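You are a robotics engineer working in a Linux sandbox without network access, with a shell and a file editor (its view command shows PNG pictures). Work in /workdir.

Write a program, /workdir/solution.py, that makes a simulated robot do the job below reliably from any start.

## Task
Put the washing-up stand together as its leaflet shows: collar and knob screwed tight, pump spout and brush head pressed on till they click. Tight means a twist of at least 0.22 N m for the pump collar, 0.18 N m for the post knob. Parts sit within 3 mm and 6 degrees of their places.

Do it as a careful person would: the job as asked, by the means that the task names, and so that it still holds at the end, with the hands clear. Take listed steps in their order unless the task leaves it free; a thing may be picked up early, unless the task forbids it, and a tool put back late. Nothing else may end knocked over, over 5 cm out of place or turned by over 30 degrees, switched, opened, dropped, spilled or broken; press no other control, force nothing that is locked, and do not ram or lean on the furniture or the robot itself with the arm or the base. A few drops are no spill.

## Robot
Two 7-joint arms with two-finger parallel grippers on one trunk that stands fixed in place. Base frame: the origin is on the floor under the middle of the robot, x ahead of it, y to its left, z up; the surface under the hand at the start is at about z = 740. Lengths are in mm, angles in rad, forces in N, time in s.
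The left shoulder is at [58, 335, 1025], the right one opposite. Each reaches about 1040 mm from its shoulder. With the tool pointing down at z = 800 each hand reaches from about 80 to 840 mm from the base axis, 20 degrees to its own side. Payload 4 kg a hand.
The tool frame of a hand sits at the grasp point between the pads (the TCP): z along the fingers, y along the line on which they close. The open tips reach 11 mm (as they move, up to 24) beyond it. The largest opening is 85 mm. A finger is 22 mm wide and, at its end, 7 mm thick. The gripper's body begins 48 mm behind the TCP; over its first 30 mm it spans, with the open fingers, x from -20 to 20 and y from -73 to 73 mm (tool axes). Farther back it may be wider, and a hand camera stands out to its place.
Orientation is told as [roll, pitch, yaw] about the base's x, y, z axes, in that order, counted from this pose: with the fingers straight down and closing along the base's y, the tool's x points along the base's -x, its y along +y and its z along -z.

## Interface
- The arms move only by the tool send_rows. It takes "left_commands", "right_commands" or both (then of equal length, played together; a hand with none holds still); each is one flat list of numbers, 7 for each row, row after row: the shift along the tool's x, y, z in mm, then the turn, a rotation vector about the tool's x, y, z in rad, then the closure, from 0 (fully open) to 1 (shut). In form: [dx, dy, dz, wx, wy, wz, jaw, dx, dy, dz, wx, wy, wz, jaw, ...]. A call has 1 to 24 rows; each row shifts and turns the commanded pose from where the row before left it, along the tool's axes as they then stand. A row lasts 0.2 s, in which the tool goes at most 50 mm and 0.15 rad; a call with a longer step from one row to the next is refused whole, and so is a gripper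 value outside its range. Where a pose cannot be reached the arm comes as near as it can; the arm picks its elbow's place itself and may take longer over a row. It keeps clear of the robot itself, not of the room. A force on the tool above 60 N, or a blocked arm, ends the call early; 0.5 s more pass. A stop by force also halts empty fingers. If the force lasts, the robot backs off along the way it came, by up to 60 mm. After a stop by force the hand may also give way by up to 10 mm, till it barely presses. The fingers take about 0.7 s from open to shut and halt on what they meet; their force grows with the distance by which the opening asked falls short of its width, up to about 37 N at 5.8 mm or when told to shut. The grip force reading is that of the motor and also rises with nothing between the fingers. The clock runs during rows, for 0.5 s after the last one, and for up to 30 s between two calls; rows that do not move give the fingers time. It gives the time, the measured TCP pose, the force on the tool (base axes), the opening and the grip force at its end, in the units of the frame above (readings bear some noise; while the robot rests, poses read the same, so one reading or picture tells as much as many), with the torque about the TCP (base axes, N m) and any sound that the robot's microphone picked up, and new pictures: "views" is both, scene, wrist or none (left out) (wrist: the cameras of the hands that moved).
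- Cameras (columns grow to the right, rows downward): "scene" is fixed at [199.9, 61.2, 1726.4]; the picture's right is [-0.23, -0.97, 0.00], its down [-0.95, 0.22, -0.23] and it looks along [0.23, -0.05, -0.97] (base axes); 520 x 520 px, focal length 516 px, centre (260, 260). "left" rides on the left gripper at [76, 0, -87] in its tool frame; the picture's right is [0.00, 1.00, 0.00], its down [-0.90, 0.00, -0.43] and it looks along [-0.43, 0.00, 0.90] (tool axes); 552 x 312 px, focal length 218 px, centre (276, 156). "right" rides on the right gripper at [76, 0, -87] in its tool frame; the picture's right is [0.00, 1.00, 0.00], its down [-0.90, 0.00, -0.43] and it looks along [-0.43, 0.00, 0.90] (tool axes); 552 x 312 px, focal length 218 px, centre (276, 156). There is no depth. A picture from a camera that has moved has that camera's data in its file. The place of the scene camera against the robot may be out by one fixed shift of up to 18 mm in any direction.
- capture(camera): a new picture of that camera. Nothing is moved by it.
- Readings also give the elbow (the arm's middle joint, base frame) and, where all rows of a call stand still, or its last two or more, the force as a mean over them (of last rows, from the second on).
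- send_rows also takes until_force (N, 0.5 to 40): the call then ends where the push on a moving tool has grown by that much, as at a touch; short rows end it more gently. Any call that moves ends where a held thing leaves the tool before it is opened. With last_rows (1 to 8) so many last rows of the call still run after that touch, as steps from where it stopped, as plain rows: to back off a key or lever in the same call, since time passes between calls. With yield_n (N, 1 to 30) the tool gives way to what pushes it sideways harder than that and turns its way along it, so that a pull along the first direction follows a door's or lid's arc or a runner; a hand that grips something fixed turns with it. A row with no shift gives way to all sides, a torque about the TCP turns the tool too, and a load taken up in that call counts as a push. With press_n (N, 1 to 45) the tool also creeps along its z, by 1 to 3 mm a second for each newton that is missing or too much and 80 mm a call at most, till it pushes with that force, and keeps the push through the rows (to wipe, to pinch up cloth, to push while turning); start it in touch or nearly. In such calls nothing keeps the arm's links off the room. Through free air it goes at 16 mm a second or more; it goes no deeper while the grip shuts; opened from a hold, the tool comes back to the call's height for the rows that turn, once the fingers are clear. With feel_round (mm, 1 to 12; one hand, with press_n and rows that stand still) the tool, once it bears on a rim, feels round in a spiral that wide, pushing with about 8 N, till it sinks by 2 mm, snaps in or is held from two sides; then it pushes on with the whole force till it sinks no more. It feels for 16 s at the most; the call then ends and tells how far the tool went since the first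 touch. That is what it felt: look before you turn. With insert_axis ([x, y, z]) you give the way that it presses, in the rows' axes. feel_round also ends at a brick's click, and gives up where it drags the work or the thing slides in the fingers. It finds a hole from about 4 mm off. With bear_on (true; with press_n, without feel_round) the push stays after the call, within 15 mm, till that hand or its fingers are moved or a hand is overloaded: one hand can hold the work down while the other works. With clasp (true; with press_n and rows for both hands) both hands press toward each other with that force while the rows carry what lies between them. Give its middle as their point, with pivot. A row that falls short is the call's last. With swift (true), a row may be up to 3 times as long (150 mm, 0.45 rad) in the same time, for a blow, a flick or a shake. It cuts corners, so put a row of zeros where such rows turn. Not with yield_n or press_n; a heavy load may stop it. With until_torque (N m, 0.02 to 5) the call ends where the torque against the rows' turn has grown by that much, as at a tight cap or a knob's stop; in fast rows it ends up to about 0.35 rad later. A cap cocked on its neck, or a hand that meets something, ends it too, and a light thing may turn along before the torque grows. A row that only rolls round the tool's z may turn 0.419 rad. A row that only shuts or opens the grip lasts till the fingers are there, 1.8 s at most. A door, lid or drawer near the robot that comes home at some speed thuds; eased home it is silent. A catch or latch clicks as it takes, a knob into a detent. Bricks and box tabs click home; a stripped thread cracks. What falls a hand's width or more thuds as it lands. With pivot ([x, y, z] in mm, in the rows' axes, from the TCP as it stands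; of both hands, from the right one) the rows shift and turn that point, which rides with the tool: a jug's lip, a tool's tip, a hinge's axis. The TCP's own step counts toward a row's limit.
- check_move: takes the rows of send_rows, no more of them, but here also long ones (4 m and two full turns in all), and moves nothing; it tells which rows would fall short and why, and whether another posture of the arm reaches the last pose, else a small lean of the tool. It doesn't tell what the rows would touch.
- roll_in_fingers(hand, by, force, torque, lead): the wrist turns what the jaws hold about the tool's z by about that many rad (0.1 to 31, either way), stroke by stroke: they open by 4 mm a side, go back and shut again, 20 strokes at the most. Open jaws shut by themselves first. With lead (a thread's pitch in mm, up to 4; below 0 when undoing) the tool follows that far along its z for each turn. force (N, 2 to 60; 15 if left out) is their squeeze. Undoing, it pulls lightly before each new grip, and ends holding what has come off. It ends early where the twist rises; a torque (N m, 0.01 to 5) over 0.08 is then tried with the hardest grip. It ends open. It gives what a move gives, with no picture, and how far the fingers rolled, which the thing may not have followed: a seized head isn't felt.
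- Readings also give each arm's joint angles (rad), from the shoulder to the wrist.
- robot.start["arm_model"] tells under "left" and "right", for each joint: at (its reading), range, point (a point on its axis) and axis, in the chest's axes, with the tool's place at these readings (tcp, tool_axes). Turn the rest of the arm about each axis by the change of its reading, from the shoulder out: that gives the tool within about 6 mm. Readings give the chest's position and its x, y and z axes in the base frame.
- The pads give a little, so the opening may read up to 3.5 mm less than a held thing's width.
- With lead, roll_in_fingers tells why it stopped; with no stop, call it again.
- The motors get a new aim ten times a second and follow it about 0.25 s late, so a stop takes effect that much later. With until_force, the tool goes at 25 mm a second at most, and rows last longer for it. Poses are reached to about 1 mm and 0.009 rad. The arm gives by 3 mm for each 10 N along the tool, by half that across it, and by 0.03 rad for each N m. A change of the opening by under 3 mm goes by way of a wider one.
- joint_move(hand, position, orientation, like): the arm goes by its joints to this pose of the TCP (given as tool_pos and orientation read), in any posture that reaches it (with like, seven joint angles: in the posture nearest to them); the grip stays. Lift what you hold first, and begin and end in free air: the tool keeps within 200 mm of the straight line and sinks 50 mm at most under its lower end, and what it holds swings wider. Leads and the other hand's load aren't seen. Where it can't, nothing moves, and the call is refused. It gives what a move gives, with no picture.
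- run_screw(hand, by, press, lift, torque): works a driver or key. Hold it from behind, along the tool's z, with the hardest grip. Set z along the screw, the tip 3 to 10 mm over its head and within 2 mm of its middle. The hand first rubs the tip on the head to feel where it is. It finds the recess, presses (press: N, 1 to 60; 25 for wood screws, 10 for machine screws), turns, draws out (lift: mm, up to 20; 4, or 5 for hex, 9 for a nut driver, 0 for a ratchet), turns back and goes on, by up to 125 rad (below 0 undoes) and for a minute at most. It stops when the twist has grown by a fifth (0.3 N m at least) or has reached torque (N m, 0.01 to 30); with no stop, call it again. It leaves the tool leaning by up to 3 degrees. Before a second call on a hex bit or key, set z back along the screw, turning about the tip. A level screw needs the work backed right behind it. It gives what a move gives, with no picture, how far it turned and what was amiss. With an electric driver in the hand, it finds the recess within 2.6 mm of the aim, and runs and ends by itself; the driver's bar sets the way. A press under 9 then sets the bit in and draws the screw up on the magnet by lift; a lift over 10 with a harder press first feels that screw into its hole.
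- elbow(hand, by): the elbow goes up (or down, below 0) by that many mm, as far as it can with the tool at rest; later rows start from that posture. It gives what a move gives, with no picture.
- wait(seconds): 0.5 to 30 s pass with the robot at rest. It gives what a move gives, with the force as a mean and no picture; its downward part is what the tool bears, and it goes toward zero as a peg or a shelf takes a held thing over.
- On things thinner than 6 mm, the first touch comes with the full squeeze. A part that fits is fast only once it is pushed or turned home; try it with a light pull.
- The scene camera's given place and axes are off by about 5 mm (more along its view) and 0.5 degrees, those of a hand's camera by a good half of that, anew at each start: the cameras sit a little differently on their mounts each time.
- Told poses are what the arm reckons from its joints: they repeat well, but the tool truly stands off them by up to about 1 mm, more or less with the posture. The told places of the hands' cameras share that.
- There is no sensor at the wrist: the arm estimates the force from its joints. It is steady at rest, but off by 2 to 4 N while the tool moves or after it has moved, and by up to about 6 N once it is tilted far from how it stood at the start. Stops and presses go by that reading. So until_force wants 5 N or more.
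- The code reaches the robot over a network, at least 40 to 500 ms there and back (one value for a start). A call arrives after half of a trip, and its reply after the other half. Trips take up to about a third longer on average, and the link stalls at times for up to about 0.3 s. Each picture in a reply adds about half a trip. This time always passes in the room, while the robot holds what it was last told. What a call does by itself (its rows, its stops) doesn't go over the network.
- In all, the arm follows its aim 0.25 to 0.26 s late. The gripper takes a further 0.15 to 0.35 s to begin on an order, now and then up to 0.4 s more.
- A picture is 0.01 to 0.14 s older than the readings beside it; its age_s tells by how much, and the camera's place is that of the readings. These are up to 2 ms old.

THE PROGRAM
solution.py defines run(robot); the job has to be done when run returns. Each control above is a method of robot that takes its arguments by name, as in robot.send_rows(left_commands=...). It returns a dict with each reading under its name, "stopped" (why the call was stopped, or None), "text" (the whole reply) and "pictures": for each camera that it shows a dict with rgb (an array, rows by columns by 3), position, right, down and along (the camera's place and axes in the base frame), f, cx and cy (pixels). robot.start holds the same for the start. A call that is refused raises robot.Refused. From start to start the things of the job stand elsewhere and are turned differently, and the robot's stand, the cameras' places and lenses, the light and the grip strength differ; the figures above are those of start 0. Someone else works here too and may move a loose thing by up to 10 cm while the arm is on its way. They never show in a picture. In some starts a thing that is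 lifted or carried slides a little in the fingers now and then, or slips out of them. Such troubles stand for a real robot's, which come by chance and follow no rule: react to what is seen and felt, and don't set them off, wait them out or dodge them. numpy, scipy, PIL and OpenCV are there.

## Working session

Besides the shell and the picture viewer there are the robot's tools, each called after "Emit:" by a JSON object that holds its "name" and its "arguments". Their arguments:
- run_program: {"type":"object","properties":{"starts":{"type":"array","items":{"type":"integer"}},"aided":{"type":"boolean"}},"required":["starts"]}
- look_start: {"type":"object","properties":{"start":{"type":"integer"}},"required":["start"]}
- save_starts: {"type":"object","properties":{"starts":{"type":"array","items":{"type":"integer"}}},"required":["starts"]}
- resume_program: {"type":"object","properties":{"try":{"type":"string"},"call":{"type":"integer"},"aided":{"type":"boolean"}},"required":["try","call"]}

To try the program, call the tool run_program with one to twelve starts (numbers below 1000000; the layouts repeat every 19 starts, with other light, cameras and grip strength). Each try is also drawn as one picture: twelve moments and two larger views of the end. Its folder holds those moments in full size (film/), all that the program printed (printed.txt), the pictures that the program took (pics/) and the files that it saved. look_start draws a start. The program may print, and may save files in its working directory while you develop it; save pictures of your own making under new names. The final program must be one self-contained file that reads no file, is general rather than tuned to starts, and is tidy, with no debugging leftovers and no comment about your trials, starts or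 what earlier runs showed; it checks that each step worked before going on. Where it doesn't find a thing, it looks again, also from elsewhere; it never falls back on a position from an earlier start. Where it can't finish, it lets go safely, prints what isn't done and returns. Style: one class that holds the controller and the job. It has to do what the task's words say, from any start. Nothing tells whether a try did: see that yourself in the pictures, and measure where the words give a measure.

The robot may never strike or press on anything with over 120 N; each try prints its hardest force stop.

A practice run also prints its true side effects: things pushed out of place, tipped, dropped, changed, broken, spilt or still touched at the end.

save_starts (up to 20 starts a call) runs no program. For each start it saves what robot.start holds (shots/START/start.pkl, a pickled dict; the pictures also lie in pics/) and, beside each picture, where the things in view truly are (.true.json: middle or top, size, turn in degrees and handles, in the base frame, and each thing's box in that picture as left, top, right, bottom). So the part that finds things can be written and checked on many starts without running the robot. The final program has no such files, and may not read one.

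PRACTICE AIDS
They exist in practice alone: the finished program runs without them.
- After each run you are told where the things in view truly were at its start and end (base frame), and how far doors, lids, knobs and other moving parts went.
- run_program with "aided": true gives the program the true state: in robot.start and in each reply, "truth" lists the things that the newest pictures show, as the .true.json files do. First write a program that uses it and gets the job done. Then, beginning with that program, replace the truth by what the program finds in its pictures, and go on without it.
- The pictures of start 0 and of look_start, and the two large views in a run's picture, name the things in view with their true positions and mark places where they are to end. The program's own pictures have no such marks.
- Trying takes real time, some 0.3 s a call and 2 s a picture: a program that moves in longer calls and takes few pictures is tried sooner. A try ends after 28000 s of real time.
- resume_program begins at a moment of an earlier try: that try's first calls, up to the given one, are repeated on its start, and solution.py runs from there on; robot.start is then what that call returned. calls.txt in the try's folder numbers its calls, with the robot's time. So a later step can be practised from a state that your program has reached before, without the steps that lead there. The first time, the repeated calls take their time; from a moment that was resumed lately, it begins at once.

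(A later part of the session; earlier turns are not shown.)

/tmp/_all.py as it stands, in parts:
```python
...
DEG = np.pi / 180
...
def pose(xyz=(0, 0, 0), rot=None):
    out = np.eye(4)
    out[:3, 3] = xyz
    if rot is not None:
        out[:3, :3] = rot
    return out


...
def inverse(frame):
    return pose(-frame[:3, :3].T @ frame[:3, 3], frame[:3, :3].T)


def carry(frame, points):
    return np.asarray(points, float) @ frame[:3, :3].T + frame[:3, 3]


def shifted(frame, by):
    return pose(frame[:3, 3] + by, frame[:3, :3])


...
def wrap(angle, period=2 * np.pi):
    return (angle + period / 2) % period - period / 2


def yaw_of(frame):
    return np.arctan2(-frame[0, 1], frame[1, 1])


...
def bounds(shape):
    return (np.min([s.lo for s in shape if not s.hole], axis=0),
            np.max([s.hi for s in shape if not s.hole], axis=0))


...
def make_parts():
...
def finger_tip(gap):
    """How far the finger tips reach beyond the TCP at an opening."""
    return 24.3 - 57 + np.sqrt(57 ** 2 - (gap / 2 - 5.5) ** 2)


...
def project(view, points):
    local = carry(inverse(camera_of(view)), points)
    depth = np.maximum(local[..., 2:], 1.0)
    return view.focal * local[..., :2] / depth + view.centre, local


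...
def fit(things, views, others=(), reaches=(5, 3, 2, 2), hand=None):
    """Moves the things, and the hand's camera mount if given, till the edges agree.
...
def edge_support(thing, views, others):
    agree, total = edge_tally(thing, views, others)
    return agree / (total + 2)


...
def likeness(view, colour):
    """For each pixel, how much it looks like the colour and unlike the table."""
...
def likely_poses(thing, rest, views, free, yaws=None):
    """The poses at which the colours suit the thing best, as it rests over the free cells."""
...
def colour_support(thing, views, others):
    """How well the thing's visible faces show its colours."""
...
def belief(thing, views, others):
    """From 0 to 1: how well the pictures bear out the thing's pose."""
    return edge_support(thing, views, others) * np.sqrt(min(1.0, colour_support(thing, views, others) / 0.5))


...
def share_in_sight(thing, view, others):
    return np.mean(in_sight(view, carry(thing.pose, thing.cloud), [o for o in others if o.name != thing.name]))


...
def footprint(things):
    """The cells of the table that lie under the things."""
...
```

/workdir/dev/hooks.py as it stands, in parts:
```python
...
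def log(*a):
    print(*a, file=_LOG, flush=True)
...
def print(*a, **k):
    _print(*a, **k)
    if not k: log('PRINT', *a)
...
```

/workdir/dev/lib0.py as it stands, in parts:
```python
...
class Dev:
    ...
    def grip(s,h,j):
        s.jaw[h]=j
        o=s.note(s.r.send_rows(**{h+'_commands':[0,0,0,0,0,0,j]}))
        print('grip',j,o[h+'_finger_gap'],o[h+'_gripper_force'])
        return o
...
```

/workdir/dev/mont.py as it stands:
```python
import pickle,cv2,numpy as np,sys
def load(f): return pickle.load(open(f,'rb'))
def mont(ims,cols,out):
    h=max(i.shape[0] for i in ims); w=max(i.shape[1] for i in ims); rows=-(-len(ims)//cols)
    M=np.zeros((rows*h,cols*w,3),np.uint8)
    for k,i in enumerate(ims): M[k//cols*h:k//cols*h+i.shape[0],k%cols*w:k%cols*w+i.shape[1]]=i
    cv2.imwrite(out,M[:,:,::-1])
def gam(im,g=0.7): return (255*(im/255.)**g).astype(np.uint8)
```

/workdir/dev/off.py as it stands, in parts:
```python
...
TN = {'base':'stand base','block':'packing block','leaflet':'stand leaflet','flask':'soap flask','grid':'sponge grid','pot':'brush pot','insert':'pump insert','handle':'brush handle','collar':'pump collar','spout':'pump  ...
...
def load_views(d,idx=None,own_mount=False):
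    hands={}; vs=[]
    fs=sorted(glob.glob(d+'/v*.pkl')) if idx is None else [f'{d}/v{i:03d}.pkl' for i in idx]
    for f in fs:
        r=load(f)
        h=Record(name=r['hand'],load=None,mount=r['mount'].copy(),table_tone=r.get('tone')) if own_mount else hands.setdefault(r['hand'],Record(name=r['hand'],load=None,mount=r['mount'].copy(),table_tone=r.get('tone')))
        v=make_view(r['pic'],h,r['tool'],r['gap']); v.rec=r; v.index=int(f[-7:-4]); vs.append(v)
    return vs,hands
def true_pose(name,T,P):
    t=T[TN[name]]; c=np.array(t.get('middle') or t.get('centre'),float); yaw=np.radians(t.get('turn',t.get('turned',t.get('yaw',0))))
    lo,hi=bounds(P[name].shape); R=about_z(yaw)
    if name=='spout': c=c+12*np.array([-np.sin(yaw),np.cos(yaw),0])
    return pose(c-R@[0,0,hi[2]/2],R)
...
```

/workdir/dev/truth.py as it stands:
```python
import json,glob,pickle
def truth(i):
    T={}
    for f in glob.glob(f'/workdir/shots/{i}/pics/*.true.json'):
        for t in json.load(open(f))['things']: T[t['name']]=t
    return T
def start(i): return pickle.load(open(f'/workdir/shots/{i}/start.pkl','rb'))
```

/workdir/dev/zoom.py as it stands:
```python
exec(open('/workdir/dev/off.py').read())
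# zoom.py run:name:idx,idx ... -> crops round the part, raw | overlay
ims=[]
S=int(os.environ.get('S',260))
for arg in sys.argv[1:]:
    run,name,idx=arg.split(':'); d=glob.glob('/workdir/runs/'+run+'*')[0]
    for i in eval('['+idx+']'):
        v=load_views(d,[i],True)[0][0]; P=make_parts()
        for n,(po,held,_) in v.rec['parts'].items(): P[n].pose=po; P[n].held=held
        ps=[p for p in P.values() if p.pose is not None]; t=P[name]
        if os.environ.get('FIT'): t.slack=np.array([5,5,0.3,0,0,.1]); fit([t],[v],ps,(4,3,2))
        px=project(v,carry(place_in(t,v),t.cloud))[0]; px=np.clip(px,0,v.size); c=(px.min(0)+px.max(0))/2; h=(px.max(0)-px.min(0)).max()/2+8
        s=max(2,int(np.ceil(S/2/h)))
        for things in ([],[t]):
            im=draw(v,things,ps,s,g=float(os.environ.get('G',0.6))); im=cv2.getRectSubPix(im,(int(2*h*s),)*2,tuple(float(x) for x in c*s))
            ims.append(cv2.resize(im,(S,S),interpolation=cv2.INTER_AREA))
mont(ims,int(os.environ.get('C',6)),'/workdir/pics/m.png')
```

View /workdir/pics/m.png

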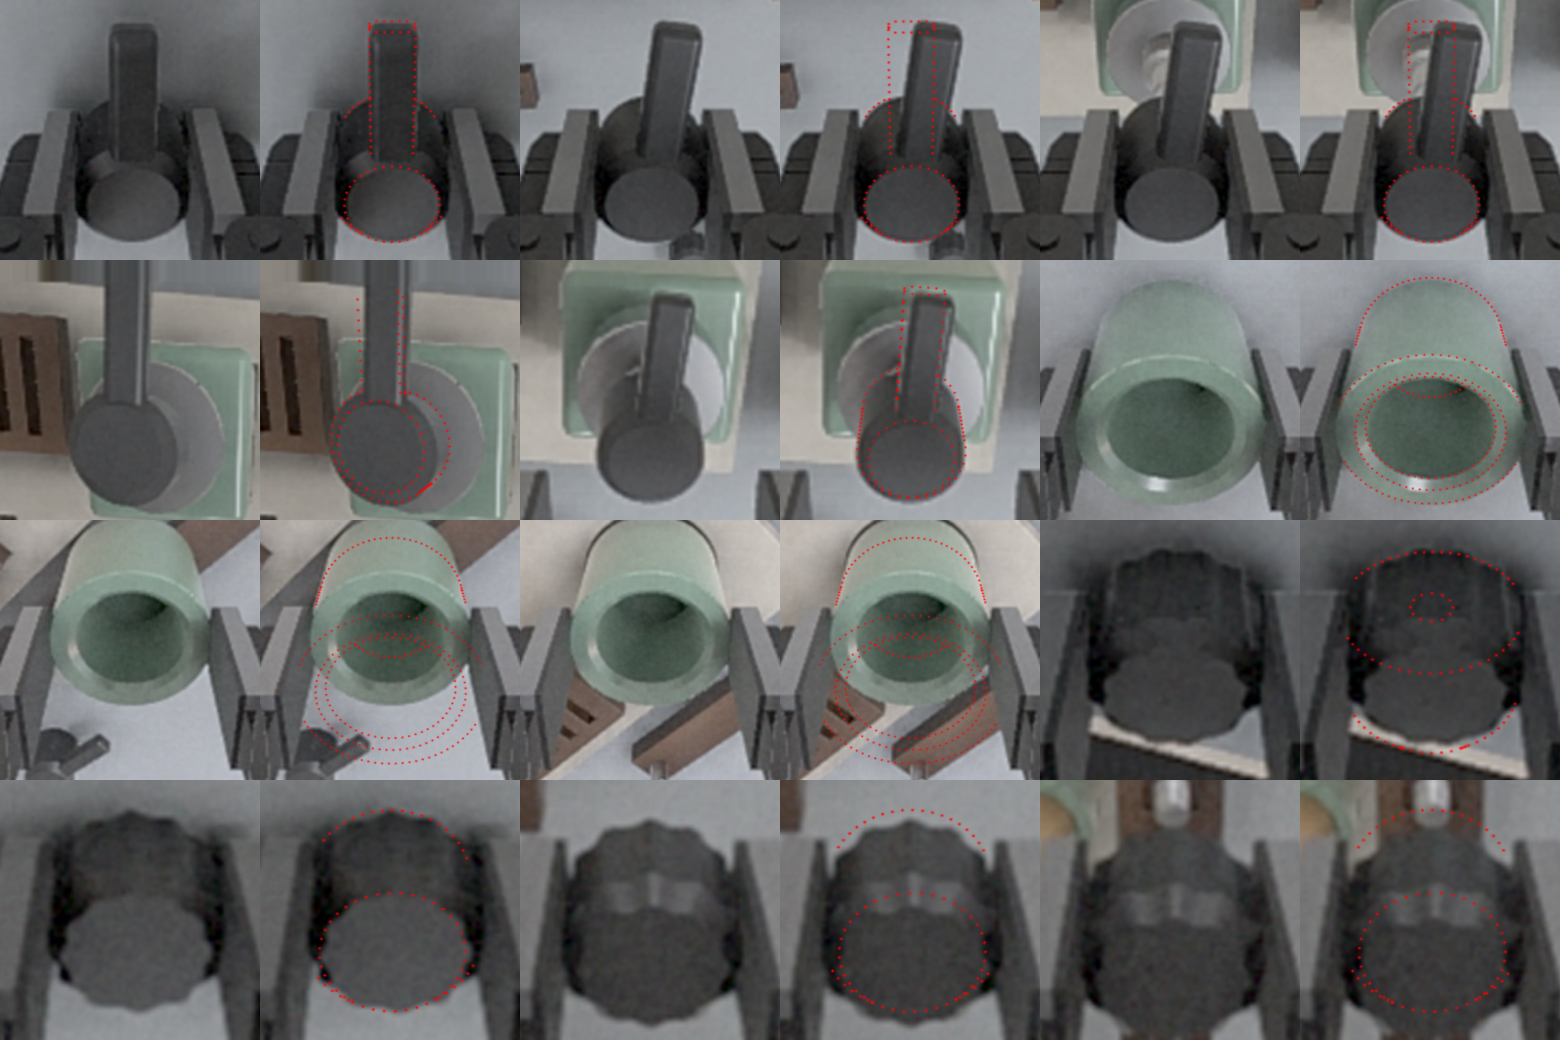

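```bash
cd /workdir && cat > dev/slides.py <<'P'
exec(open('/workdir/dev/off.py').read())
import re
out=[]
for d in sorted(glob.glob('/workdir/runs/0[12]*')):
    if not os.path.exists(d+'/log.txt') or int(d.split('/')[-1][:3])<18: continue
    first={}
    for line in open(d+'/log.txt'):
        m=re.match(r'measure (\w+)\* (\w+) \[([^\]]*)\] (.*) at ',line)
        if not m: continue
        name,idx=m.group(1),eval('['+m.group(3)+']')
        try: r=load(f'{d}/v{idx[-1]:03d}.pkl')
        except Exception: continue
        t=r['T'].get(TN[name])
        if not t: continue
        rel=carry(inverse(r['tool']),t['centre']); yaw=t['yaw']-yaw_of(r['tool'])/DEG
        if not r['parts'][name][1]: first[name]=(rel,yaw,t['tilt'],idx); continue
        if name not in first: continue
        a=first[name]; dy=wrap(yaw-a[1],360)
        out.append((d,name,idx,a[3],rel-a[0],dy,a[2],t['tilt']))
        if np.linalg.norm(rel-a[0])>2.2 or abs(dy)>2.5 and a[2]<5:
            print(d.split('/')[-1],name,idx,(rel-a[0]).round(1),'dyaw',round(dy),'tilt',a[2],t['tilt'],'|',m.group(2),m.group(4),line.split('err')[1].strip()[:18])
        first[name]=(rel,yaw,t['tilt'],idx)
print(len(out)); pickle.dump(out,open('/workdir/dev/slides.pkl','wb'))
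P
python3 dev/slides.py | tr -s ' '
```

```text
019_start45 flask [25, 26] [-0.2 -0.1 0.9] dyaw -4 tilt 0 0 | True 0.73[ 0.1 0.1 -0. ] 0.74[0.1 0.1 0.1] [-0.6 0.2 1.1] y
019_start45 insert [52, 53] [-2.2 -0.1 1.4] dyaw -46 tilt 82 4 | True 0.79[0.5 0.1 0. ] 0.77[-1.6 0.3 3.9] [ 2.7 -1.8 1.7] y
019_start53 grid [32, 33] [ 0.1 -0.5 5.2] dyaw 0 tilt 0 1 | True 0.34[ 0.6 0.9 -0. ] 0.78[ 5.1 -0. -1.2] [-1.6 -5.8 6.5] y
019_start53 collar [82, 83] [ 0.1 -0.3 3.2] dyaw 0 tilt 180 180 | True 0.52[ 1.6 -0.1 -0. ] 0.80[1.1 0. 2. ] [0.3 0.6 1. ] y-89
019_start56 pot [44, 45] [-0. -0.4 0.3] dyaw 3 tilt 0 1 | True 0.83[0.3 0. 0. ] 0.85[-0.1 0. 0.5] [-0.7 -0.2 0.3] y
019_start56 handle [58, 59] [ 0.6 0.1 -3. ] dyaw 1 tilt 0 0 | True 0.66[-0.3 -0.1 -0. ] 0.70[-3.2 -0.1 -1. ] [-1.3 -0.8 -3.4] y
019_start56 knob [100, 101] [-0.2 0.6 -3.6] dyaw 3 tilt 0 0 | True 0.52[-0.1 0. 0. ] 0.54[-1. 0. 1.3] [ 0.1 0.4 -4.1] y
021_start41 knob [25] [ 0.2 -0.3 1.1] dyaw -77 tilt 0 90 | True 0.92[0. 0. 0.] 0.94[-0.6 0. 1. ] [-0.2 -0.7 -0.5] y
021_start44 head [25] [-0.2 0.4 -0. ] dyaw -55 tilt 0 90 | True 0.82[ 0. -0.1 0. ] 0.87[-0.4 -0.1 0.6] [-0.4 -0.1 1. ] y
021_start46 pot [25] [-0.1 0.3 -0.3] dyaw 18 tilt 0 90 | True 0.76[-0.2 0.4 0. ] 0.80[-1.1 0.2 1.4] [ 0.2 -0.1 -1.5] y
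021_start49 grid [25] [ 0. -1.2 0.2] dyaw -118 tilt 0 90 | True 0.86[ 0.1 0. -0. ] 0.86[ 0.2 0. -0.1] [-0.6 0.4 0.1] y
021_start51 flask [25] [-2. 0.1 1.6] dyaw 0 tilt 0 87 | True 0.52[-0.3 0.1 -0. ] 0.78[-0.5 0.2 1.6] [-0.2 -0.7 -0.6] y
021_start56 handle [25] [ 3.2 -0.8 1.4] dyaw -36 tilt 0 94 | True 0.82[ 1.5 -0.2 0. ] 0.77[ 0.6 -0.7 3.1] [-0.2 -1.9 1.1] y
022_start61 flask [25, 26] [-0.3 -0. 4.6] dyaw -1 tilt 0 0 | True 0.53[ 0.6 -0. 0. ] 0.77[-0.2 -0.2 4.1] [-0. -0.1 0.6] y
022_start61 handle [77] [-1.3 1.8 0.7] dyaw 47 tilt 93 0 | True 0.87[-0.3 0.1 -0. ] 0.88[-1.2 -0. 0.4] [0.4 1. 0.6] y135
022_start61 head [253, 254] [-0.3 0.4 -6. ] dyaw 0 tilt 1 0 | True 0.42[-0.9 0.2 -0. ] 0.78[-0.4 -0.1 -6.2] [ 0.2 -0.3 0.4] y
022_start61 post [260, 261] [ 0.8 -0.5 2.4] dyaw 1 tilt 0 0 | True 0.74[-0.4 0.1 0. ] 0.86[-0.6 0.1 2.9] [ 0.4 -0.9 -0.6] y
022_start61 bar [267, 268] [ 0.3 -0.1 3.7] dyaw 0 tilt 0 0 | True 0.59[-0.3 -0.5 0. ] 0.89[-0.2 -0.2 2.8] [ 0.8 -0.2 1. ] y
022_start61 knob [274, 275] [ 1.3 -0.1 -3.2] dyaw 5 tilt 0 0 | True 0.65[-2.3 0.1 -0. ] 0.75[-0.5 0.1 -2.5] [ 0.6 1.9 -1. ] y
022_start62 collar [100, 101] [ 0.3 -0.7 -5.7] dyaw 8 tilt 0 0 | True 0.56[-0.5 0.1 -0. ] 0.60[-0.2 0. -0.6] [-0.2 -0.6 -5.5] y
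022_start63 flask [25, 26] [ 1.4 0.2 20.1] dyaw 2 tilt 0 0 | False 0.37[ 0.8 -0.4 0. ] 0.39[ 2.3 0.3 -9.6] [-2.2 0.2 20. ] y
022_start63 flask [28, 29] [-1.3 0. -2.7] dyaw -1 tilt 0 0 | False 0.35[ 0.3 -0.1 0. ] 0.40[ 0.6 -0.3 -4. ] [-0.8 0.2 17.3] y
022_start63 flask [31, 32] [-2.2 0.7 5.4] dyaw 0 tilt 0 1 | False 0.33[1. 0.2 0. ] 0.44[1. 0.1 3.4] [ 1.3 1. 22.7] y
022_start63 flask [37] [ -3.5 -0.2 -10.1] dyaw 0 tilt 4 19 | True 0.28[-0.2 -0.4 -0. ] 0.50[-6.2 0. 5. ] [-1.4 0.2 7.6] y
022_start63 grid [64, 65] [ 2.2 -0.3 5.5] dyaw 0 tilt 0 7 | True 0.39[ 0.3 0.1 -0. ] 0.54[1. 0. 4.4] [-0.2 1.3 0.7] y
022_start63 pot [71, 72] [-0.5 0.1 -0. ] dyaw 4 tilt 0 0 | True 0.73[ 0. -0.1 0. ] 0.78[-0.8 -0. 0.7] [-0. -0. -0.] y-63
022_start66 pot [39, 40] [-0.1 0.3 9.6] dyaw 4 tilt 0 0 | True 0.32[ 0.5 -0.4 0. ] 0.54[ 3.9 -0.1 1.7] [ 2.9 -1.2 7.5] y
022_start66 pot [42, 43] [0.6 0.1 4. ] dyaw 0 tilt 0 0 | True 0.42[ 0.1 -0. -0. ] 0.57[-1.9 0.2 7. ] [1.1 0.5 4.5] y103
024_start79 grid [39, 40] [-0.4 0.2 2.2] dyaw 0 tilt 0 1 | True 0.66[ 1.6 -0.3 0. ] 0.85[-0.1 0.1 2.5] [ 0.1 0.2 -0.8] y
024_start79 handle [60, 61] [ 0.5 0.6 -3.1] dyaw 0 tilt 0 0 | True 0.58[ 0.6 -0.3 0. ] 0.70[-2.6 -0. -1.7] [-2.3 -0.1 -1.8] y
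024_start81 flask [25, 26] [-0.7 -0.1 6. ] dyaw 1 tilt 0 3 | True 0.45[-0. -0.2 0. ] 0.65[-0.4 0.3 3.5] [ 0.9 -1.2 2.4] y
024_start82 insert [46] [ 2.4 0.1 -0.3] dyaw 0 tilt 82 82 | True 0.81[-0.1 -0.2 -0. ] 0.82[ 0. -0.1 -0.4] [-1.7 -1. 0.5] y
024_start83 pot [39, 40] [0.3 0.5 2.9] dyaw -2 tilt 0 1 | True 0.47[1. 0.1 0. ] 0.83[-0.5 -0. 3.3] [-0. 0.3 -0.2] y
024_start84 grid [32, 33] [-2.3 -1. 0.4] dyaw 0 tilt 0 1 | True 0.92[ 0.2 -0. 0. ] 0.94[-0. 0. 0.4] [-1.1 -0.7 0.1] y
024_start84 grid [35, 36] [1.2 0.5 2.5] dyaw 0 tilt 1 1 | True 0.42[1.5 0.7 0. ] 0.95[0.3 0. 3.5] [-0.6 0.4 -0.7] y
024_start84 handle [56, 57] [0.3 0.3 0.6] dyaw 6 tilt 0 0 | True 0.75[-0.3 0. -0. ] 0.77[-3.4 0.1 -0.6] [-1.4 -0.1 0.2] y
026_start51 insert [46, 47] [2.5 1.7 2. ] dyaw 40 tilt 82 0 | True 0.70[ 0.1 -0.1 0. ] 0.74[ 0.1 -0. -0.1] [0.5 2.3 0.4] y51.
026_start51 bar [88, 89] [-0.5 0.5 3.3] dyaw 0 tilt 0 1 | True 0.65[0.5 0.2 0. ] 0.83[0.1 0.1 3.6] [ 1.5 1.1 -0.3] y
026_start81 insert [54, 55] [0.2 0.3 0.4] dyaw -13 tilt 1 1 | True 0.68[-0.2 0. -0. ] 0.68[ 0.8 0. -1.3] [ 0.1 -1. 0.5] y
026_start81 collar [68, 69] [ 0.4 -0.7 -0.6] dyaw -7 tilt 0 0 | True 0.76[-0. 0. -0.] 0.85[ 0.2 0. -0.4] [ 0.1 -1.5 -0.1] y
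026_start82 insert [59, 60] [ 0.5 -2. -1.7] dyaw 11 tilt 82 1 | True 0.78[-0. -0.1 -0. ] 0.77[-0. -0.1 -0.1] [-1.2 -0.4 0.7] y
026_start82 collar [73, 74] [-0.8 0.7 -2.3] dyaw -3 tilt 0 1 | True 0.68[-2.4 0.1 -0. ] 0.90[ 0.3 -0.1 -3.7] [-0.4 0.8 1.4] y
026_start82 spout [80, 81] [-0.4 0.5 -0.2] dyaw 3 tilt 0 2 | True 0.77[-0. 0.1 0. ] 0.83[-0.3 0. 0.2] [-0.2 -0. 0. ] y
026_start82 post [94, 95] [-0.6 0.3 2.1] dyaw 1 tilt 0 0 | True 0.75[-0.4 0. 0. ] 0.91[-0.2 0. 2.3] [ 0. -0. -0.3] y
026_start84 flask [25, 26] [ 0.6 -0.4 3.7] dyaw 0 tilt 0 2 | True 0.48[1.1 0.1 0. ] 0.83[-0.7 -0.1 4. ] [-0.8 -0.8 0.4] y
026_start84 bar [105, 106] [-0.8 -0.1 2.2] dyaw 0 tilt 0 1 | True 0.83[ 0. -0.1 0. ] 0.87[-0. -0. 1.8] [-0.7 -1.4 2.4] y
028_start100 grid [38, 39] [-0.1 0.2 3.3] dyaw 0 tilt 0 0 | True 0.51[ 1.8 -0.8 0. ] 0.93[-0.8 0. 4. ] [-0. -1. -0.2] y
028_start100 insert [52, 53] [-0.8 -0.3 0.1] dyaw 7 tilt 0 0 | True 0.68[-0.1 -0.1 0. ] 0.68[-1.1 -0.1 1.7] [ 0.1 -1. 0.1] y
028_start104 handle [53, 54] [-0.3 -1. 0.2] dyaw 4 tilt 0 0 | True 0.74[-0.3 -0.1 -0. ] 0.74[-0.8 -0. 0.6] [-0.2 -0.6 -0. ] y
028_start104 collar [68, 69] [-0.6 0.4 -4. ] dyaw 2 tilt 0 0 | True 0.57[-1.8 -0. -0. ] 0.84[ 0.5 -0. -4.7] [0.6 0.2 0.6] y-14
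028_start109 grid [32, 33] [-0.3 -0.7 5.5] dyaw 0 tilt 0 0 | True 0.31[-1.4 1.2 0. ] 0.90[-0.3 0.1 5.7] [ 0.5 -0.5 0.3] y
028_start109 spout [67, 68] [-0.7 2.2 -0.7] dyaw -8 tilt 0 1 | True 0.78[-0.4 0. 0. ] 0.84[-1. 0. 0.9] [-0.6 0.8 -0.4] y
028_start109 head [74, 75] [-0.7 0.2 -0.8] dyaw -10 tilt 0 0 | True 0.74[-0.4 0. -0. ] 0.76[-0.1 0. -0.7] [-0.5 0. -0.5] y
028_start109 knob [95, 96] [-0.2 0.1 -5.3] dyaw -4 tilt 0 0 | True 0.54[-2.3 0.1 -0. ] 0.52[-2. 0.1 -1.1] [-0.1 3. -5.6] y
028_start115 flask [25, 26] [-0.2 0.3 19. ] dyaw 1 tilt 0 0 | True 0.41[-0.1 -0.4 0. ] 0.49[-0.8 -0.3 7.9] [-1.4 0.1 11.3] y
028_start116 collar [60, 61] [-0.8 -0.3 -5. ] dyaw 6 tilt 0 0 | True 0.62[-2.2 -0.1 -0. ] 0.80[ 0.1 -0.1 -4.8] [ 0.4 -0.2 -0.3] y
028_start119 pot [48, 49] [-0.3 -0.7 0. ] dyaw -4 tilt 0 0 | True 0.84[ 0.2 -0. 0. ] 0.87[-0.3 -0. 0.4] [-0.4 0.1 -0.1] y
028_start119 collar [69, 70] [-0.3 0.4 -0.8] dyaw 3 tilt 0 0 | True 0.77[-0.2 -0. -0. ] 0.88[ 0.3 0.1 -1. ] [0. 0.2 0.2] y119
028_start119 post [90, 91] [ 0.2 -0.5 2.4] dyaw -1 tilt 0 0 | True 0.69[-0.1 -0.1 0. ] 0.88[ 0. -0.1 2.7] [-0.1 -0. -0.3] y
028_start123 grid [32, 33] [ 0.6 -0.9 3.8] dyaw -1 tilt 0 0 | True 0.43[1.3 1. 0. ] 0.92[-0.3 -0. 5. ] [-0.7 0.8 -1.1] y
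028_start123 pot [39, 40] [-0.4 0.4 21.1] dyaw 0 tilt 0 0 | False 0.23[ 0.6 -0.2 -0. ] 0.37[6.1 0. 0.8] [ 0.4 0.4 21. ] y
028_start123 pot [48, 49] [-2.8 0.4 -1.2] dyaw 0 tilt 4 1 | False 0.26[ 0.3 -0.2 0. ] 0.47[ 5.1 -0.1 2.3] [ 1.6 -1.3 19.4] y
553
```

```bash
cd /workdir
cat dev/fake.py dev/par.sh dev/ed.py; cat > dev/grip0.py <<'P'
exec(open('/workdir/dev/off.py').read())
for arg in sys.argv[1:]:
    run,name,idx=arg.split(':'); d=glob.glob('/workdir/runs/'+run+'*')[0]
    vs,_=load_views(d,eval('['+idx+']')); P=make_parts()
    for n,(po,held,_) in vs[-1].rec['parts'].items(): P[n].pose=po; P[n].held=held
    t=P[name]; others=[p for p in P.values() if p.pose is not None and p is not t]
    t.pivot=carry(inverse(t.pose),(0,0,finger_tip(t.width)-t.bite))
    tr=vs[-1].rec['T'][TN[name]]; want=carry(inverse(vs[-1].tool),tr['centre'])-carry(t.pose,np.mean(bounds(t.shape),0))
    print(arg,'true',want.round(1)); row=[]
    for z in range(-9,25,3):
        c=copy(t); c.pose=shifted(t.pose,(0,0,z)); c.slack=np.array([0.1,0.1,5,0,0,0.2*bool(name=='spout')]); fit([c],vs,others,(3,2,2))
        row.append(f'{(c.pose-t.pose)[2,3]:.1f}:{belief(c,vs,others):.2f}')
    print('  ',*row)
P
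python3 dev/grip0.py 028_start109:knob:95,96 019_start56:knob:100,101 022_start61:knob:274,275 028_start123:pot:39,40 028_start115:flask:25,26 022_start62:collar:100,101 024_start79:handle:60,61 022_start66:pot:39,40 022_start63:flask:25,26 028_start109:spout:67,68 028_start109:head:74,75
```

```text
def fake(cp):
    st=load('/workdir/shots/0/start.pkl'); s=StandAssembler(Record(start=st)); d=load(cp); vars(s).update(d['misc']); s.T=d['T']
    for n,v in d['parts'].items(): vars(s.parts[n]).update(v)
    for h in (s.left,s.right): vars(h).update(d['hands'][h.name]); h.load=s.parts[h.load] if h.load else None
    return s
#!/bin/bash
cd /workdir; export OMP_NUM_THREADS=1
python3 $1 19 20 21 22 23 24 25 26 27 28 > /tmp/a.txt 2>&1 &
python3 $1 29 30 31 32 33 34 35 36 37 > /tmp/b.txt 2>&1; wait; cat /tmp/a.txt /tmp/b.txt
def sub(f,*pairs):
    f='/workdir/'+f; s=open(f).read()
    for a,b in pairs:
        if isinstance(a,tuple):
            assert s.count(a[0])==1,(f,a[0],s.count(a[0])); i=s.index(a[0]); j=s.index(a[1],i+1) if a[1] else len(s); s=s[:i]+b+s[j:]
        else:
            assert s.count(a)==1,(f,a,s.count(a)); s=s.replace(a,b)
    open(f,'w').write(s)
028_start109:knob:95,96 true [ 0.7  0.1 -5.6]
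   -5.8:0.48 -4.7:0.49 -3.6:0.50 1.2:0.23 4.4:0.28 4.6:0.28 10.5:0.19 11.7:0.20 19.9:0.34 20.1:0.34 20.1:0.34 21.6:0.31
019_start56:knob:100,101 true [ 0.3  0.1 -4.1]Traceback (most recent call last):
  File "/workdir/dev/grip0.py", line 12, in <module>
    row.append(f'{(c.pose-t.pose)[2,3]:.1f}:{belief(c,vs,others):.2f}')
                                             ~~~~~~^^^^^^^^^^^^^
  File "/tmp/_all.py", line 620, in belief
    return edge_support(thing, views, others) * np.sqrt(min(1.0, colour_support(thing, views, others) / 0.5))
                                                                 ~~~~~~~~~~~~~~^^^^^^^^^^^^^^^^^^^^^^
  File "/tmp/_all.py", line 613, in colour_support
    total += sample(cv2.dilate(likeness(view, colour), None), pixels[None]).sum()
                               ~~~~~~~~^^^^^^^^^^^^^^
  File "/tmp/_all.py", line 539, in likeness
    tone = tone_of(view) - view.hand.table_tone
           ~~~~~~~~~~~~~~^~~~~~~~~~~~~~~~~~~~~~
TypeError: unsupported operand type(s) for -: 'float' and 'NoneType'
```

```bash
cd /workdir && python3 dev/grip0.py 022_start61:knob:274,275 028_start123:pot:39,40 028_start115:flask:25,26 022_start62:collar:100,101 024_start79:handle:60,61 022_start66:pot:39,40 022_start63:flask:25,26 028_start109:spout:67,68 028_start109:head:74,75; grep -h "measure knob\*" runs/02[68]*/log.txt | cut -c1-100 | head -30; S=380 C=4 python3 dev/zoom.py 028_start109:knob:95 028_start112:knob:94,95 028_start114:knob:93,95 028_start118:knob:95 2>&1 | tail -3
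```

```text
022_start61:knob:274,275 true [ 1.3  0.7 -3.6]
   -8.5:0.25 -3.3:0.73 -3.3:0.73 -3.3:0.73 4.2:0.30 4.2:0.30 5.7:0.28 14.0:0.27 14.7:0.27 20.3:0.39 20.5:0.38 20.9:0.39
028_start123:pot:39,40 true [-0.1  0.5 21. ]
   -8.8:0.18 -6.4:0.21 -2.1:0.23 -0.8:0.23 3.1:0.26 7.1:0.32 9.7:0.35 11.3:0.34 16.1:0.39 20.8:0.75 20.8:0.75 20.9:0.75
028_start115:flask:25,26 true [ 0.8 -0.4 19.2]
   -8.8:0.28 -4.8:0.34 -2.1:0.35 -0.1:0.39 4.8:0.46 6.3:0.45 9.4:0.39 13.9:0.41 15.4:0.47 19.5:0.77 19.5:0.77 23.2:0.49
022_start62:collar:100,101 true [-0.2 -0.6 -5.5]
   -5.9:0.50 -5.7:0.49 -1.4:0.55 -0.7:0.57 -0.5:0.56 7.5:0.25 8.9:0.26 13.8:0.35 14.1:0.35 18.6:0.25 20.2:0.28 21.2:0.27
024_start79:handle:60,61 true [ 0.1  0.9 -3.5]
   -7.3:0.53 -3.8:0.70 -3.7:0.70 -1.9:0.63 1.7:0.42 5.0:0.37 8.3:0.37 12.0:0.37 14.9:0.37 19.6:0.33 21.0:0.34 25.9:0.32
022_start66:pot:39,40 true [0.8 1.1 9.2]
   -9.6:0.21 -5.6:0.22 -2.8:0.24 0.9:0.32 2.3:0.27 5.6:0.31 10.6:0.76 10.6:0.76 15.3:0.36 16.4:0.33 21.1:0.32 22.4:0.31
022_start63:flask:25,26 true [ 2.1  0.1 20. ]
   -8.7:0.25 -6.1:0.26 -2.3:0.28 0.8:0.30 2.5:0.36 7.2:0.32 8.5:0.36 12.9:0.31 15.2:0.32 18.1:0.37 21.7:0.58 24.4:0.44
028_start109:spout:67,68 true [ 0.1  1.9 -0.4]
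   -7.9:0.40 -4.8:0.38 -0.4:0.77 -0.4:0.77 -0.4:0.76 7.6:0.18 9.8:0.20 13.2:0.20 14.6:0.20 18.8:0.21 23.2:0.23 25.3:0.22
028_start109:head:74,75 true [ 0.   0.4 -0.5]
   -9.2:0.56 -5.0:0.40 -0.7:0.75 -0.6:0.74 4.1:0.45 5.9:0.47 8.2:0.49 11.8:0.43 14.0:0.44 19.0:0.41 20.1:0.44 24.0:0.39
measure knob* True [94] 0.77[-0.1 -0.1  0. ] at [311.2 346.3 749.7] y4.0 l0.1 | err [ 0.2  1.3 -0.3]
measure knob* True [95] 0.68[-0.2 -0.2  0. ] 0.79[-1.8 -0.   2.6] at [379.8 -62.6 769.3] y-59.7 l0.4
measure knob* True [98] 0.76[-0.2 -0.1  0. ] at [382.4 -65.2 749.5] y-60.0 l0.3 | err [ 1.4  0.8 -0.
measure knob* True [99, 100] 0.71[-0.1  0.1  0. ] 0.75[-1.2 -0.   2.1] at [602.  136.2 971.9] y-86.2
measure knob* True [102] 0.74[-0.4  0.1  0. ] at [466.6 324.5 749.7] y-13.9 l0.0 | err [ 0.6 -0.5 -0
measure knob* True [103, 104] 0.79[-0.2 -0.   0. ] 0.82[-1.2  0.   1.7] at [576.2  36.5 971.5] y-90.
measure knob* True [107] 0.78[-0.4 -0.1  0. ] at [431.2 249.7 749.6] y11.6 l0.1 | err [-0.8 -0.3 -0.
measure knob* True [108, 109] 0.83[-0.1  0.   0. ] 0.83[-1.2 -0.1  1.8] at [466.9  41.2 971.3] y-31.
measure knob* True [94] 0.81[-0.3  0.1  0. ] at [ 293.5 -175.3  749.6] y-7.2 l0.1 | err [-0.5 -0.3 -
measure knob* True [95, 96] 0.81[-0.1  0.1  0. ] 0.82[-0.8  0.   1.4] at [463.3  79.3 971.6] y-12.9 
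measure knob* True [111] 0.75[-0.1  0.   0. ] at [270.6 226.1 749.4] y-18.5 l0.2 | err [-0.4 -0.9 -0
measure knob* True [112, 113] 0.86[-0.2 -0.   0. ] 0.89[-0.6  0.   0.4] at [457.8 121.7 971.8] y-15.
measure knob* True [94] 0.77[-0.6 -0.2 -0. ] at [400.6 343.9 749.7] y-14.2 l0.2 | err [-1.4  0.9 -0.
measure knob* True [95, 96] 0.77[-0.  -0.1  0. ] 0.78[-0.8 -0.   1.5] at [486.1  55.9 971.5] y-88.0 
measure knob* True [94] 0.79[-0.4  0.   0. ] at [412.3 264.3 749.6] y17.1 l0.3 | err [-0.7  0.3 -0.4
measure knob* True [95, 96] 0.74[-0.  0.  0.] 0.76[-1.1  0.1  1.8] at [551.5  45.1 971.1] y-17.9 l0.
measure knob* True [94] 0.68[-0.3  0.   0. ] at [370.3 344.  749.6] y15.4 l0.3 | err [-0.7 -0.  -0.4
measure knob* True [95, 96] 0.78[-0.2  0.   0. ] 0.80[-1.4  0.   1.9] at [464.9  58.  971.6] y-62.8 
measure knob* True [102] 0.82[-0.1  0.1  0. ] at [294.5  20.5 749.6] y17.9 l0.1 | err [-0.5 -0.5  0.
measure knob* True [103, 104] 0.86[-0. -0.  0.] 0.88[-0.6 -0.   0.6] at [503.1 109.3 971.7] y91.5 l0
measure knob* True [94] 0.82[-0.2  0.  -0. ] at [ 344.1 -118.9  749.7] y-20.7 l0.3 | err [-0.9  0.1 
measure knob* True [95, 96] 0.54[-2.3  0.1 -0. ] 0.52[-2.   0.1 -1.1] at [539.9  34.  971.4] y-102.9
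measure knob* True [107] 0.76[-0.4  0.1 -0. ] at [540.1  97.4 775.7] y12.4 l179.9 | err [ 0.1  0.4 -
measure knob* True [108] 0.69[-0.4  0.  -0. ] 0.93[-0.6  0.   0.8] at [ 423.3 -268.1  774.2] y89.3 l
measure knob* True [111] 0.76[-0.5  0.1 -0. ] at [ 425.8 -268.6  753.6] y90.3 l90.0 | err [-0.2  0.4
measure knob* True [112] 0.71[-0.1 -0.  -0. ] 0.74[-2.  -0.   3.1] at [458.9 326.5 771.8] y-119.9 l0
measure knob* True [115] 0.75[-0.5 -0.   0. ] at [458.4 328.6 749.7] y-120.0 l0.1 | err [-0.6  0.6 -
measure knob* True [116, 117] 0.76[-0. -0. -0.] 0.75[-0.6  0.   1.2] at [539.9  31.8 971.5] y166.9 l
measure knob* True [94] 0.82[-0.1 -0.   0. ] at [361.1  61.8 749.6] y-18.3 l0.2 | err [ 0.1 -0.2 -0.
measure knob* True [95, 96] 0.88[-0.1 -0.1  0. ] 0.88[-0.7 -0.   0.8] at [507.4 112.5 971.6] y31.4 l
```

View /workdir/pics/m.png

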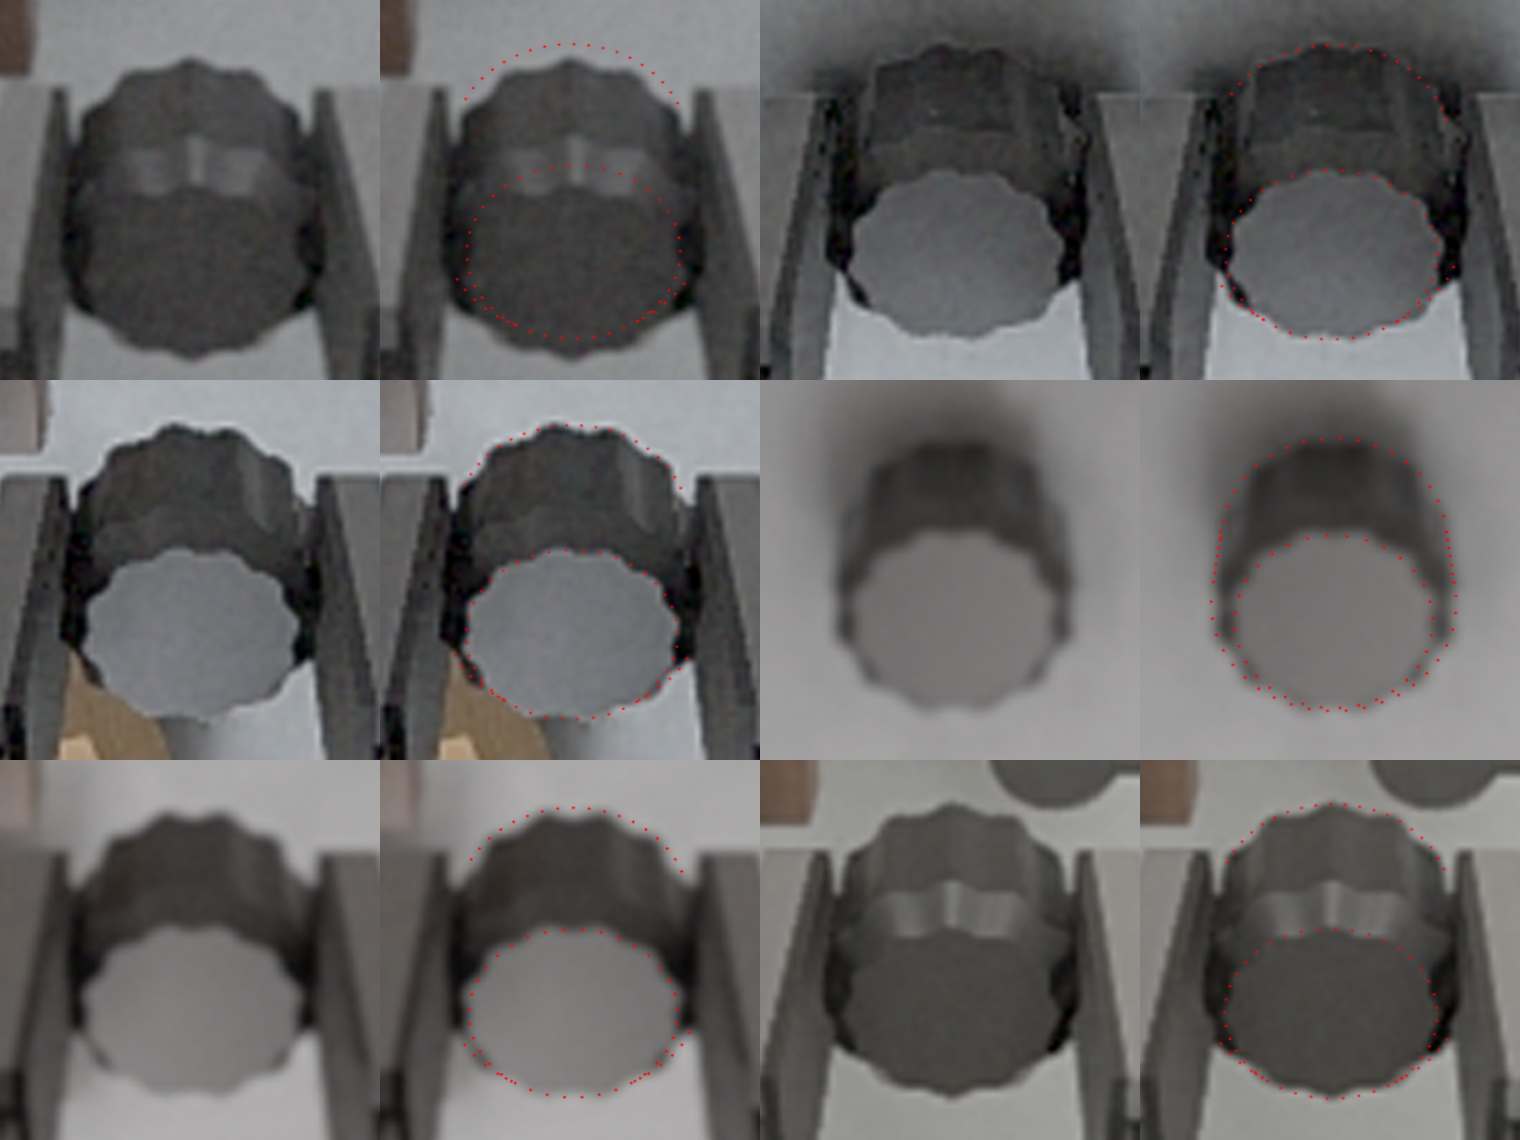

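```bash
cd /workdir && cat dev/surv.py; cat > dev/sp.py <<'P'
exec(open('/workdir/dev/off.py').read())
d=glob.glob('/workdir/runs/'+sys.argv[1]+'*')[0]
vs,hands=load_views(d,range(14)); later,_=load_views(d,range(14,30),True)
for h in hands.values():
    v=[v for v in later if v.hand.name==h.name][0]; h.mount=v.hand.mount; h.table_tone=v.hand.table_tone
P=make_parts()
for n,(po,held,_) in later[0].rec['parts'].items(): P[n].pose=po
T=vs[-1].rec['T']
others=[p for n,p in P.items() if n not in('spout','knob','insert','collar') and p.pose is not None]
free=~footprint(others)
for name in('spout','knob'):
    t=copy(P[name]); t.pivot=t.middle
    for t.pose in likely_poses(t,t.rests[0],vs,free)+[true_pose(name,T,P)]:
        p0=t.pose; fit([t],vs,others,(7,4,2)); print(name,p0[:2,3],round(yaw_of(p0)/DEG),'->',t.pose[:2,3],round(yaw_of(t.pose)/DEG),round(edge_support(t,vs,others),2),round(colour_support(t,vs,others),2))
t=P['spout']; t.pose=true_pose('spout',T,P); ims=[]
for v in vs:
    if share_in_sight(t,v,others)>.7:
        c=project(v,carry(t.pose,t.cloud))[0].mean(0)
        for im in (v.rgb.astype(np.uint8),np.repeat((255*likeness(v,'black')).astype(np.uint8)[...,None],3,2)):
            ims.append(cv2.resize(cv2.getRectSubPix(im,(50,50),tuple(map(float,c))),(150,150),interpolation=cv2.INTER_CUBIC))
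mont(ims,8,'/workdir/pics/m.png')
P
python3 dev/sp.py 028_start100
```

```text
exec(open('/workdir/dev/off.py').read())
# offline survey check on saved runs: surv.py run ...
st0=load('/workdir/shots/0/start.pkl')
for run in sys.argv[1:]:
    d=glob.glob('/workdir/runs/'+run)[0]; s=StandAssembler(Record(start=st0)); vs,hands=load_views(d,range(14)); t0=time.time()
    own=[[v for v in vs if v.hand is h] for h in hands.values()]
    for h,o in zip(hands.values(),own): h.table_tone=table_tone(o); h.told_mount=h.mount.copy()
    for least in (.2,SEEN):
        if s.search(s.base,vs,least):
            for h,o in zip(hands.values(),own): h.mount=h.told_mount; fit([s.base],o,hand=h)
    T=vs[-1].rec['T']; out=[]
    for n in SEARCH_ORDER:
        p=s.parts[n]
        if not s.search(p,vs): out.append(n+' MISS'); continue
        e=np.linalg.norm((carry(p.pose,np.mean(bounds(p.shape),0))-T[TN[n]]['centre'])[:2]) if TN[n] in T else -1
        out.append(f'{n[:4]} {belief(p,vs,s.standing()):.2f}'.replace('0.','.')+(f'/{e:.0f}mm' if e>2.5 else ''))
    print(run[-2:],f'{time.time()-t0:.0f}s',*out,flush=True)
spout [468. 323.] 20 -> [466.62 323.26] 17 0.47 0.72
spout [468. 323.] 100 -> [466.65 323.38] 93 0.45 0.68
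spout [468. 323.] -47 -> [466.68 323.44] -39 0.48 0.68
spout [468. 323.] 173 -> [466.65 323.42] 158 0.46 0.68
spout [468. 323.] -133 -> [466.67 323.51] -138 0.44 0.68
spout [468. 323.] 50 -> [466.5  323.36] 49 0.47 0.69
spout [468. 323.] 80 -> [466.55 323.32] 78 0.45 0.68
spout [468. 323.] 110 -> [466.56 323.37] 102 0.45 0.68
spout [468. 323.] 140 -> [466.63 323.35] 137 0.46 0.68
spout [468. 323.] 170 -> [466.65 323.45] 158 0.46 0.68
spout [468. 323.] -160 -> [466.57 323.42] -168 0.46 0.69
spout [468. 323.] -130 -> [466.65 323.53] -138 0.44 0.68
spout [468. 323.] -100 -> [466.7  323.41] -101 0.4 0.66
spout [468. 323.] -70 -> [466.75 323.43] -65 0.44 0.66
spout [468. 323.] -40 -> [466.79 323.3 ] -31 0.47 0.69
spout [468. 323.] -10 -> [466.69 323.29] -7 0.49 0.72
spout [375.05  94.05] 85 -> [375.67  93.27] 84 0.82 0.85
knob [465. 323.] 0 -> [466.53 324.3 ] -14 0.74 0.92
knob [378.  95.] 0 -> [374.73  92.89] 21 0.64 0.84
knob [ 711. -355.] 0 -> [ 712.55 -354.7 ] 0 0.54 0.68
knob [129. 440.] 0 -> [141.48 446.9 ] 0 0.18 0.84
knob [129. 299.] 0 -> [121.67 300.49] 7 0.2 0.94
knob [466. 324.] 164 -> [466.59 324.25] 170 0.74 0.92
```

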